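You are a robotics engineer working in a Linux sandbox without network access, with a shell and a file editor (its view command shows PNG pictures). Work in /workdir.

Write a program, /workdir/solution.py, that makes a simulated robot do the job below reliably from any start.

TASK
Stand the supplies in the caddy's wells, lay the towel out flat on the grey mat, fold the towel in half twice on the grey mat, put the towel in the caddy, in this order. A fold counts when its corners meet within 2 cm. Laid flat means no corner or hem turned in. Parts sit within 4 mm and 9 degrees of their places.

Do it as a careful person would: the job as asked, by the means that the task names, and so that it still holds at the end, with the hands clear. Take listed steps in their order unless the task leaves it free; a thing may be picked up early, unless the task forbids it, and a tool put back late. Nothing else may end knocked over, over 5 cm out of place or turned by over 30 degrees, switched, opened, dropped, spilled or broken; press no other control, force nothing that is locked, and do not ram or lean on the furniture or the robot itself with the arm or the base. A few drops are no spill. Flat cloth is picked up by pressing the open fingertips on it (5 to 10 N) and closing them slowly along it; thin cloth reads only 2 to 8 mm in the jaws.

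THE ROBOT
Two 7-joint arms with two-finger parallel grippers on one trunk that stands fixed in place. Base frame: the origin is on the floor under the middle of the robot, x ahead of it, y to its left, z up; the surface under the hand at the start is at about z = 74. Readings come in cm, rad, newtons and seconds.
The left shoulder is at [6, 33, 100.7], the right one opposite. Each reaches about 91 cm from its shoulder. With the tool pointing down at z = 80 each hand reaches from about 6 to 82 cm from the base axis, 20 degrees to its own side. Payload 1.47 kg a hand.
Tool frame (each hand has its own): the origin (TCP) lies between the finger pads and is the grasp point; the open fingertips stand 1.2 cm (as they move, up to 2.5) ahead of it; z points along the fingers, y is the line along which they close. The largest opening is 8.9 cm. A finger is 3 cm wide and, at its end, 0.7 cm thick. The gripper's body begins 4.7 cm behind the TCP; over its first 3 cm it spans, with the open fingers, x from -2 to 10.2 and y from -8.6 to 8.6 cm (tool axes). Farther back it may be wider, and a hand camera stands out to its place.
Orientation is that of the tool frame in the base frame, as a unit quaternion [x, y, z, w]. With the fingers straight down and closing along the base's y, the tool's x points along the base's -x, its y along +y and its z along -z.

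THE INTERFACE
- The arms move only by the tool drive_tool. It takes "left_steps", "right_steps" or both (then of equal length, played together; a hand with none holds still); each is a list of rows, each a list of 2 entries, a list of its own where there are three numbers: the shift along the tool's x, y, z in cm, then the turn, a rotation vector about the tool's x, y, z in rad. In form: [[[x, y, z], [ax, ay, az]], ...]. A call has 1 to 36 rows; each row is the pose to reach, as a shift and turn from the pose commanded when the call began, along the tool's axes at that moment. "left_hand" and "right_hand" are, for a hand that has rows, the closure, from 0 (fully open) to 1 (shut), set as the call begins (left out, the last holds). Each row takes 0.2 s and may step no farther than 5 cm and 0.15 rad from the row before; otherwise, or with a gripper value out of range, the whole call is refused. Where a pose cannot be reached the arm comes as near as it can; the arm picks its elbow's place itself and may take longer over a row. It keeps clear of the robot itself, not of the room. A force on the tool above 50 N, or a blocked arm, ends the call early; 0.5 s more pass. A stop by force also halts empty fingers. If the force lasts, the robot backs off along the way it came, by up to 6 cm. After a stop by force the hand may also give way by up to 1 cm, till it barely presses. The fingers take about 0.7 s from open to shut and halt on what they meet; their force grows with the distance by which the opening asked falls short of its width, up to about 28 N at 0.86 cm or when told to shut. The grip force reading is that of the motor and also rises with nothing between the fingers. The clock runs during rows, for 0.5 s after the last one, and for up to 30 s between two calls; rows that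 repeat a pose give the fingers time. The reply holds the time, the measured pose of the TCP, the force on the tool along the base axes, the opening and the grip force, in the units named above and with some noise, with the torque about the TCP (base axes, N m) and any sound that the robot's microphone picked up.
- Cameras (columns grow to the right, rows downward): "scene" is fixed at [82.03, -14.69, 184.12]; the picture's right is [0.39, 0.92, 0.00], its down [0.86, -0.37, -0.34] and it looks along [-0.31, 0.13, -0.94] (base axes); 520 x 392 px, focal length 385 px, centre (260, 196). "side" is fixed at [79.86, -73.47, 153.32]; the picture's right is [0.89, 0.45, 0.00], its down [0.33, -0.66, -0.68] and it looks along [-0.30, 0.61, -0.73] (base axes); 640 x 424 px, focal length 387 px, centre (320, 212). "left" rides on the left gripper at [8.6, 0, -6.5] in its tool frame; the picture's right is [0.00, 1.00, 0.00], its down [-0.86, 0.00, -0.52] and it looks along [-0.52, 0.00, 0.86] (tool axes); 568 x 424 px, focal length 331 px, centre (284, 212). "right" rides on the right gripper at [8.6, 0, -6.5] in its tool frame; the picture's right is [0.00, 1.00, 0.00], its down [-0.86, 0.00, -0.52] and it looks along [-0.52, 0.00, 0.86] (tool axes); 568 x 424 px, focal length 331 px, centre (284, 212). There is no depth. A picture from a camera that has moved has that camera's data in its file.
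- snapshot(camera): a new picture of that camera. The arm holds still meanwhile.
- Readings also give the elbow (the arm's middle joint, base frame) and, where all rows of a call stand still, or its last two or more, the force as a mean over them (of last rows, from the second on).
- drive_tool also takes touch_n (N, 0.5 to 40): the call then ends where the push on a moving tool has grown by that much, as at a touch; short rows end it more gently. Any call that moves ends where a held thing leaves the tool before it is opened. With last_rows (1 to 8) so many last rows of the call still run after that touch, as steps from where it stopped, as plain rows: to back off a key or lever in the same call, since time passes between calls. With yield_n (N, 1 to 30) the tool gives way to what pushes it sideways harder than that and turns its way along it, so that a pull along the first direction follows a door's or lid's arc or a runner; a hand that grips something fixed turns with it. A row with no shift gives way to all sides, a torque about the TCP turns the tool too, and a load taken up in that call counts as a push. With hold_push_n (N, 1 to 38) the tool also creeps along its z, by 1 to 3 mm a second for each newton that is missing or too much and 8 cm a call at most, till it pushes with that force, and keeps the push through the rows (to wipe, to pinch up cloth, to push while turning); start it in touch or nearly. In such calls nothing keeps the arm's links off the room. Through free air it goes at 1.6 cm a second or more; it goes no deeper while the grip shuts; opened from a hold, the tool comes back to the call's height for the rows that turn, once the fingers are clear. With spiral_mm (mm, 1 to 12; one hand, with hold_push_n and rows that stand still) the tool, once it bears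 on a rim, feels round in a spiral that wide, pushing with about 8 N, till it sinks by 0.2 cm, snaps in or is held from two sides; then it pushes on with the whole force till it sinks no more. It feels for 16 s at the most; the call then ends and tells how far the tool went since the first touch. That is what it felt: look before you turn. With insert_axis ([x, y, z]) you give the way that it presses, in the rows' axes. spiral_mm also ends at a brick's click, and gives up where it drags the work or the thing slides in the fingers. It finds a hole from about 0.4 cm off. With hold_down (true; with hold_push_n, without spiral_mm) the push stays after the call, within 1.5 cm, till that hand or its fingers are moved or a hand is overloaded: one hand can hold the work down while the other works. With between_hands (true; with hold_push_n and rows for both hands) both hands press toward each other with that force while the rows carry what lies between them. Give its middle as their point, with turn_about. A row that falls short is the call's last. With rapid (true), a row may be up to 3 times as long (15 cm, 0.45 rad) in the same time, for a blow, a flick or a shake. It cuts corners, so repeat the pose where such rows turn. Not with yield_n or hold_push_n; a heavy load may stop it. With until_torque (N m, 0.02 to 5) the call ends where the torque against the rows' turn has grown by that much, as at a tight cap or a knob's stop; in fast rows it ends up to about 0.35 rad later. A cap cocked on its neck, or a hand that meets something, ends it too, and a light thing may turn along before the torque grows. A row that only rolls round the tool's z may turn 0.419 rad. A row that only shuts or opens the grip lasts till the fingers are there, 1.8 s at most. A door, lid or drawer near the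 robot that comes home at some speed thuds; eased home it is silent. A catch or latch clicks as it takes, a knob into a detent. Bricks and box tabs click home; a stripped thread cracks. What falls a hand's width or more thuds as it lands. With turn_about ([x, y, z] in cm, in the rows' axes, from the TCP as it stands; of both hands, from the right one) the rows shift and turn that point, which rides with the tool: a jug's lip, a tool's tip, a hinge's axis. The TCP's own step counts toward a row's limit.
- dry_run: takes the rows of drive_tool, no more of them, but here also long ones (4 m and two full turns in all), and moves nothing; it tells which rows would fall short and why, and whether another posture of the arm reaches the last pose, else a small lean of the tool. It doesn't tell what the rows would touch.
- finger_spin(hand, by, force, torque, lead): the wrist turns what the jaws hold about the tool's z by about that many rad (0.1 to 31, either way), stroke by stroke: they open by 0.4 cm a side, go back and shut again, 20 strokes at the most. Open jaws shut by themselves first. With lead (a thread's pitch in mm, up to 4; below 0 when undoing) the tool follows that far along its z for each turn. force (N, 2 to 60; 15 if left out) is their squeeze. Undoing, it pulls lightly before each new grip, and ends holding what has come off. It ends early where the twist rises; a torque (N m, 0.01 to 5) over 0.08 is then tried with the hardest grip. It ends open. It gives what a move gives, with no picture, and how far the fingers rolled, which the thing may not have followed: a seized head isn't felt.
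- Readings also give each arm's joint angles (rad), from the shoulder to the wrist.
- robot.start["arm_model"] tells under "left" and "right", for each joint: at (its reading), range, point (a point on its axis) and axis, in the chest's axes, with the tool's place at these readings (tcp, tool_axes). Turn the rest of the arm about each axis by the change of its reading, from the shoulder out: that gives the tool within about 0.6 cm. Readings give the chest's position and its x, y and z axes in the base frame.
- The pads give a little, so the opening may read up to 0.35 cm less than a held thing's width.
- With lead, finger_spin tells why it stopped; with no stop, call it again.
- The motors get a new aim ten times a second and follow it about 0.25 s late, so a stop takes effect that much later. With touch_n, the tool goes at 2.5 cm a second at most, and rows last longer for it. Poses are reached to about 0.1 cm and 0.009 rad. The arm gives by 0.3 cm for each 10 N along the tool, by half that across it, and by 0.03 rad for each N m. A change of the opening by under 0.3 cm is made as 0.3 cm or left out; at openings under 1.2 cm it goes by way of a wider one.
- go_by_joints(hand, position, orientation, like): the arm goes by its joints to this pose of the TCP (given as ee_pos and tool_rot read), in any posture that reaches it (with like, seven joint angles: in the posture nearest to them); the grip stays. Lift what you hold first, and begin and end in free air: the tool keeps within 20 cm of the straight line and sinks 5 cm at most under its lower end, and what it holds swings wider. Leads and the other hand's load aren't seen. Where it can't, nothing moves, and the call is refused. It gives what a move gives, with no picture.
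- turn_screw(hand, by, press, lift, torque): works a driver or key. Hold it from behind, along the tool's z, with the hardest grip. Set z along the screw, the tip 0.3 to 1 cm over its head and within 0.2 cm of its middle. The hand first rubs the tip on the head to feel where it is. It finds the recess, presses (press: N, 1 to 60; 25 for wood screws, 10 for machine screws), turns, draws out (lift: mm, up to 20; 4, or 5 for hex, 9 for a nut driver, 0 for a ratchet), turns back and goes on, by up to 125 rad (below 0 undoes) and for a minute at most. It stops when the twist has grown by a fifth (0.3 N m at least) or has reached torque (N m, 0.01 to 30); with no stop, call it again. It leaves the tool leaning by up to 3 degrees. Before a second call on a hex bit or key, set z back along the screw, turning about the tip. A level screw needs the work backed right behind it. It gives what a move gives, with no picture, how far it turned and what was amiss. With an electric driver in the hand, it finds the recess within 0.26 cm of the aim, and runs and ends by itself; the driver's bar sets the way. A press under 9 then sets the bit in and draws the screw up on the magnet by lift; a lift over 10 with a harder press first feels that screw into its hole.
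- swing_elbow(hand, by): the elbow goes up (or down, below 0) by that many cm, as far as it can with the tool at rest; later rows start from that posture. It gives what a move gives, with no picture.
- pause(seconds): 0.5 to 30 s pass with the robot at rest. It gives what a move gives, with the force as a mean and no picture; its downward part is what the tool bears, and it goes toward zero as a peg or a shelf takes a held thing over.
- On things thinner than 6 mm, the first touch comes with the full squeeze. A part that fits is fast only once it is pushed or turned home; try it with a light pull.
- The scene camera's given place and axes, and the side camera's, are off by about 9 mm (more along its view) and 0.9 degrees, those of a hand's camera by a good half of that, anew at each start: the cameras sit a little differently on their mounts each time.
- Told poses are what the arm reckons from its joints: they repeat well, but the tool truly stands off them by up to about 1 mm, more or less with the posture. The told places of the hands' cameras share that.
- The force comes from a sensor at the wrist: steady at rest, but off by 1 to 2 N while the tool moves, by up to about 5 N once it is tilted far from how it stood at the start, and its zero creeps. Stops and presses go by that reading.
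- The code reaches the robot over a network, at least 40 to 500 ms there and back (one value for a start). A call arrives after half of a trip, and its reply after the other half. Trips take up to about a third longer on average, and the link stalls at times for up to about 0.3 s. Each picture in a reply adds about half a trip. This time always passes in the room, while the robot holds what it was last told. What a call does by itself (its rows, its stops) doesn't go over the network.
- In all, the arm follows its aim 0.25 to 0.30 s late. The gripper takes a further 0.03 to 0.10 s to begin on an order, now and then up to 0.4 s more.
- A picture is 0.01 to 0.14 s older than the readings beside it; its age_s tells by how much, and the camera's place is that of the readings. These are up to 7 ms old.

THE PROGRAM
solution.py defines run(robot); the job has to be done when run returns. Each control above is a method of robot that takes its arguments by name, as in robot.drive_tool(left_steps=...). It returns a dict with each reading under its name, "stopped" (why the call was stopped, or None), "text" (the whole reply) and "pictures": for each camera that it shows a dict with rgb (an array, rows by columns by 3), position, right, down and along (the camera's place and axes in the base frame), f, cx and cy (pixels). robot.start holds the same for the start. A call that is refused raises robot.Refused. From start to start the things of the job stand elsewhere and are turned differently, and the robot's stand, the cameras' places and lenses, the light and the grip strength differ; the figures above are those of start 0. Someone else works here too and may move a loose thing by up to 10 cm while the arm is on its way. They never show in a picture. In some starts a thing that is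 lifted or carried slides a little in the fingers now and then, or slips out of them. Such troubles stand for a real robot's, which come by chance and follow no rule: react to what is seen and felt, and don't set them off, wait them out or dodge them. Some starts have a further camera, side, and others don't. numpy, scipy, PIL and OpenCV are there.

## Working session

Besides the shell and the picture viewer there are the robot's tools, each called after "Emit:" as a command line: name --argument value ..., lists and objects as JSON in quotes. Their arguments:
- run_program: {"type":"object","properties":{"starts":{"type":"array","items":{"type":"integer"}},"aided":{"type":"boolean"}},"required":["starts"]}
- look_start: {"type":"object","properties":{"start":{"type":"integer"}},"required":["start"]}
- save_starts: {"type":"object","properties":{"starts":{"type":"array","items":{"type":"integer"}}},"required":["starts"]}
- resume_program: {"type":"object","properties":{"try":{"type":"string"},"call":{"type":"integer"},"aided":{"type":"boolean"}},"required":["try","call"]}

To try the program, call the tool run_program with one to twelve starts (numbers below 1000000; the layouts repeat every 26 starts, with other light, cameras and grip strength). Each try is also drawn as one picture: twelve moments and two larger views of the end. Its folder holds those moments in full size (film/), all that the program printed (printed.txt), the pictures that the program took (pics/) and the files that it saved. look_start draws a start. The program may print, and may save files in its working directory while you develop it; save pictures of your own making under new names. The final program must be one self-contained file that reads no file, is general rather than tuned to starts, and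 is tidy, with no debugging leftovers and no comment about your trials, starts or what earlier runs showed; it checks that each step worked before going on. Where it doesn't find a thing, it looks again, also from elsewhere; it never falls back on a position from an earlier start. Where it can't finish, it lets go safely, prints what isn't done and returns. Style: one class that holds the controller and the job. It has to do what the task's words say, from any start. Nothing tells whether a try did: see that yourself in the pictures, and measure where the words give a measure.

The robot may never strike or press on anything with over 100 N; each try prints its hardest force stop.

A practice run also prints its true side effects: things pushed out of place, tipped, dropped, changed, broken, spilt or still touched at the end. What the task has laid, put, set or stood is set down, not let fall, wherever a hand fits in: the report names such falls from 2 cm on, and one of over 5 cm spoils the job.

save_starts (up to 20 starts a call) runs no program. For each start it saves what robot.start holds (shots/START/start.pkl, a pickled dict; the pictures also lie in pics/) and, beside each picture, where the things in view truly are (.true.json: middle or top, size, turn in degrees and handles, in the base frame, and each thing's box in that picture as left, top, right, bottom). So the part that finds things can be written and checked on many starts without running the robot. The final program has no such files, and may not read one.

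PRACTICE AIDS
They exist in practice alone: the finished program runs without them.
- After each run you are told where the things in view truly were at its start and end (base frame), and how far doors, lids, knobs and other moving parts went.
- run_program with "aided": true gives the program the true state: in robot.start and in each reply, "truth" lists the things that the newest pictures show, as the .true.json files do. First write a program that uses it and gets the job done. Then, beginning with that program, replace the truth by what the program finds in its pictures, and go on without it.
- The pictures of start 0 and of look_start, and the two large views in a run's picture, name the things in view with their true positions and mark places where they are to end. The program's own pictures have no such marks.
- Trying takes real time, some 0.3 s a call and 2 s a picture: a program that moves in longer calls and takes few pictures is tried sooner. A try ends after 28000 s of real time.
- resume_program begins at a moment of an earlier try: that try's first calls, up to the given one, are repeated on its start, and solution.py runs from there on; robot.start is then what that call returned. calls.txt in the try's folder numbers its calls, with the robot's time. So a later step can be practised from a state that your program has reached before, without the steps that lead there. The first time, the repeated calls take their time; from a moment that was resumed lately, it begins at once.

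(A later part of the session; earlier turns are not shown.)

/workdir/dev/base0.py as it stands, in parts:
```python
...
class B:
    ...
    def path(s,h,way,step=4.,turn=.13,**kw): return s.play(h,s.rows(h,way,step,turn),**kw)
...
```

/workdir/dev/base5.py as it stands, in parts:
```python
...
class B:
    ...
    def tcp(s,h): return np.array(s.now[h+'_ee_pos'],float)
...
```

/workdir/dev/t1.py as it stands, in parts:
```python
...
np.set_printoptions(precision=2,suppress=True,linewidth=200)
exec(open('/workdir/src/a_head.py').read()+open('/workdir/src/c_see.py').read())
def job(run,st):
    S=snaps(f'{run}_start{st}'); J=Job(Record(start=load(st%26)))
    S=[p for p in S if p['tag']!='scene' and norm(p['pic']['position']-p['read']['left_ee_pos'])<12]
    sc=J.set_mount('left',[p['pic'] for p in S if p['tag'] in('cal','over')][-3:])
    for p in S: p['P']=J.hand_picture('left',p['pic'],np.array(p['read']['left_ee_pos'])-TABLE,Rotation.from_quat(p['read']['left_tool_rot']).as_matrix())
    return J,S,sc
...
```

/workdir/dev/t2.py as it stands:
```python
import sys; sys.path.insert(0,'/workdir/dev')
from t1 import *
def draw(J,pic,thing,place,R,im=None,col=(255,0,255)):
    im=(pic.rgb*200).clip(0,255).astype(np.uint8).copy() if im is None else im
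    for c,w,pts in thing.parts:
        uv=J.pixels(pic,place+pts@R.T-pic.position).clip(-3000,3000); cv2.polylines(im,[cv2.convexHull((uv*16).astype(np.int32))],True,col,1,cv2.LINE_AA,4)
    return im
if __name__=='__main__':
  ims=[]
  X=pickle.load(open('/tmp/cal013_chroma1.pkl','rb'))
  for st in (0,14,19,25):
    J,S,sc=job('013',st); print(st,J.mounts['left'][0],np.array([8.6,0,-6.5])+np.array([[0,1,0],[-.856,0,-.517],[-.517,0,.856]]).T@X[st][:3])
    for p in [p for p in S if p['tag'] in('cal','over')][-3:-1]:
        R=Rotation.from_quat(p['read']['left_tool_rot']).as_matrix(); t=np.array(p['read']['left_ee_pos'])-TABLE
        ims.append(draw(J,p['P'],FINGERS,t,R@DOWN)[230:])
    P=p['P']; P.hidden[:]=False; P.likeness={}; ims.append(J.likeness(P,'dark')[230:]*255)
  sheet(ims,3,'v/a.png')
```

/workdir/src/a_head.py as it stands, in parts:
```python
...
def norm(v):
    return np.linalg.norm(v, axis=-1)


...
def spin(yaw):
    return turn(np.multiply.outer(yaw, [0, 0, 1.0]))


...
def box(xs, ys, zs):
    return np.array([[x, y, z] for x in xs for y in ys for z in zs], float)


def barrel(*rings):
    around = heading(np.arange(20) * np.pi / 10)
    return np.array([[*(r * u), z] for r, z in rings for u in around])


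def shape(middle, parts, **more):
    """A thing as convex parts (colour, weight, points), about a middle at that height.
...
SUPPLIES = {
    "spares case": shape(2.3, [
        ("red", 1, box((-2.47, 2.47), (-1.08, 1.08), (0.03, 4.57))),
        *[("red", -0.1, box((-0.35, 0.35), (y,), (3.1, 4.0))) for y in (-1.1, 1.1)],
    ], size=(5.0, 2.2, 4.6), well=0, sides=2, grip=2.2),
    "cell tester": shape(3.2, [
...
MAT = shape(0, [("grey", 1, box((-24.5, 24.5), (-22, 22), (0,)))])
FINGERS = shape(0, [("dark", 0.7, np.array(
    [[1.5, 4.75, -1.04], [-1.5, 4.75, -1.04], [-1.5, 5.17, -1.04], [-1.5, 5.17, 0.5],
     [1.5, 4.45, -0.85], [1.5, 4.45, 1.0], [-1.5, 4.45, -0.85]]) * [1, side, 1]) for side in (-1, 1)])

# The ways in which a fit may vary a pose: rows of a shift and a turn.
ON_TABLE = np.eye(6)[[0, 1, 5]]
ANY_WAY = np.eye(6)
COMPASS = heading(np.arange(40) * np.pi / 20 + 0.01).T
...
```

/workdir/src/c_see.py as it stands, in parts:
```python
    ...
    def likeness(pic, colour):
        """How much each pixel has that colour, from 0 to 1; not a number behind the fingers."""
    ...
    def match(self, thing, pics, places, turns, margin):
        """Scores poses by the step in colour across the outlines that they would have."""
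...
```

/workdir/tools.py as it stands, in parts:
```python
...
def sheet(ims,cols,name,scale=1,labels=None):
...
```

```bash
cd /workdir; python3 - <<'E'
s=open('src/a_head.py').read()
a=s.index("FINGERS = "); b=s.index("\n\n# The ways")
s=s[:a]+'''FINGERS = shape(0, [("dark", 0.7, np.array(
    [[1.55, 4.75, -1.12], [-1.45, 4.75, -1.12], [-1.45, 5.17, -1.12], [-1.45, 5.17, 0.4],
     [1.55, 4.45, -0.93], [1.55, 4.45, 0.9], [-1.45, 4.45, -0.93]]) * [1, side, 1]) for side in (-1, 1)])'''+s[b:]
open('src/a_head.py','w').write(s)
E
cat > dev/t3.py <<'E'
import sys; sys.path.insert(0,'/workdir/dev')
from t2 import *
ims=[];D={}
for st in (0,2,6,13,14,17,19,22,23,25):
    J,S,sc=job('013',st); names=list(SUPPLIES)
    for p in S:
        T=p['truth']; tcp=np.array(p['read']['left_ee_pos'])
        if p['tag'] in('near','hover'):
            n=min(names,key=lambda n:norm(np.array(T[n]['centre'][:2])-tcp[:2])); th=SUPPLIES[n]; c=np.r_[T[n]['centre'][:2],th.middle]; y=np.radians(T[n]['yaw'])
            if norm(c[:2]-tcp[:2])>2: continue
            D.setdefault(n,[]).append((J,p['P'],c,spin(y)))
            if p['tag']=='near' and (n=='cell tester' or st in(2,6)and n in names[3:]):
                f=J.fit(th,[p['P']],c+[.4,-.3,0],spin(y+.08),.5); im=draw(J,p['P'],th,c,spin(y),col=(0,255,0)); im=draw(J,p['P'],th,f.place,f.turn,im); L=np.nan_to_num(J.likeness(p['P'],th.parts[0][0]))*255
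                ims.append(np.hstack([im[130:350,214:354],np.dstack([L[130:350,214:354]]*3)]))
sheet(ims,5,'v/a.png',1.35)
from scipy.optimize import minimize
def tune(n,make,x0):
    f=lambda x:-np.mean([J.match(make(x),[P],c[None],R[None],.15)[0] for J,P,c,R in D[n]])
    o=minimize(f,x0,method='Nelder-Mead',options=dict(initial_simplex=np.vstack([x0,x0+np.eye(len(x0))*.2]),xatol=.01,fatol=1e-4)); print(n,o.x,-f(x0),-o.fun)
tune('grease pot',lambda x:shape(2.35,[('green',1,barrel((x[0],x[1]),(x[3],x[2])))]),np.array([1.95,3.7,4.65,1.95]))
tune('shaft oiler',lambda x:shape(2.8,[('red',1,barrel((x[0],x[1]),(x[0],x[2]),(x[3],x[4])))]),np.array([.7,5.6,6.4,.2,8.2]))
tune('shaft oiler',lambda x:shape(2.8,[('yellow',1,barrel((x[0],x[1]),(x[0],x[2]),(.7,x[3])))]),np.array([1.3,3.9,4.9,5.6]))
tune('shaft oiler',lambda x:shape(2.8,[('yellow',1,barrel((x[0],x[1]),(x[0],x[2])))]),np.array([1.3,0,1.3]))
tune('receiver battery',lambda x:shape(2.8,[('blue',1,box((-x[0],x[0]),(-x[0],x[0]),(x[1],x[2])))]),np.array([1.47,0,5.5]))
tune('receiver battery',lambda x:shape(2.8,[('blue',-1,barrel((x[0],x[1]))+[k*x[2],k*x[2],0]) for k in (-1,1)]),np.array([.42,5.6,.72]))
tune('cell tester',lambda x:shape(3.2,[('dark',1,box((-x[0],x[0]),(-x[3],x[3]),(x[1],x[2])))]),np.array([1.97,0,6.37,.63]))
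tune('spares case',lambda x:shape(2.3,[('red',1,box((-x[0],x[0]),(-x[3],x[3]),(x[1],x[2])))]),np.array([2.47,0,4.57,1.08]))
E
python3 dev/t3.py
```

```text
grease pot [1.87 3.88 4.65 1.91] 0.8242820861846588 0.9601511000210919
shaft oiler [0.64 5.79 6.69 0.19 8.14] 0.8100373089169459 0.9780067823369352
shaft oiler [1.29 4.55 4.87 5.04] 0.4456171430887535 0.7236012446055357
shaft oiler [ 1.18 -0.12  1.68] 0.31164553341050427 0.3834285826227228
receiver battery [1.43 0.25 5.57] 0.8172639071776665 0.8782332464961013
receiver battery [0.45 5.64 0.69] 1.8370564590867435 1.9351804829016328
cell tester [ 1.86 -0.12  6.34  0.63] 0.6840200060439918 0.7107753288345543
spares case [ 2.35 -0.08  4.6   1.08] 0.9130863886954966 0.9544723089253754
```

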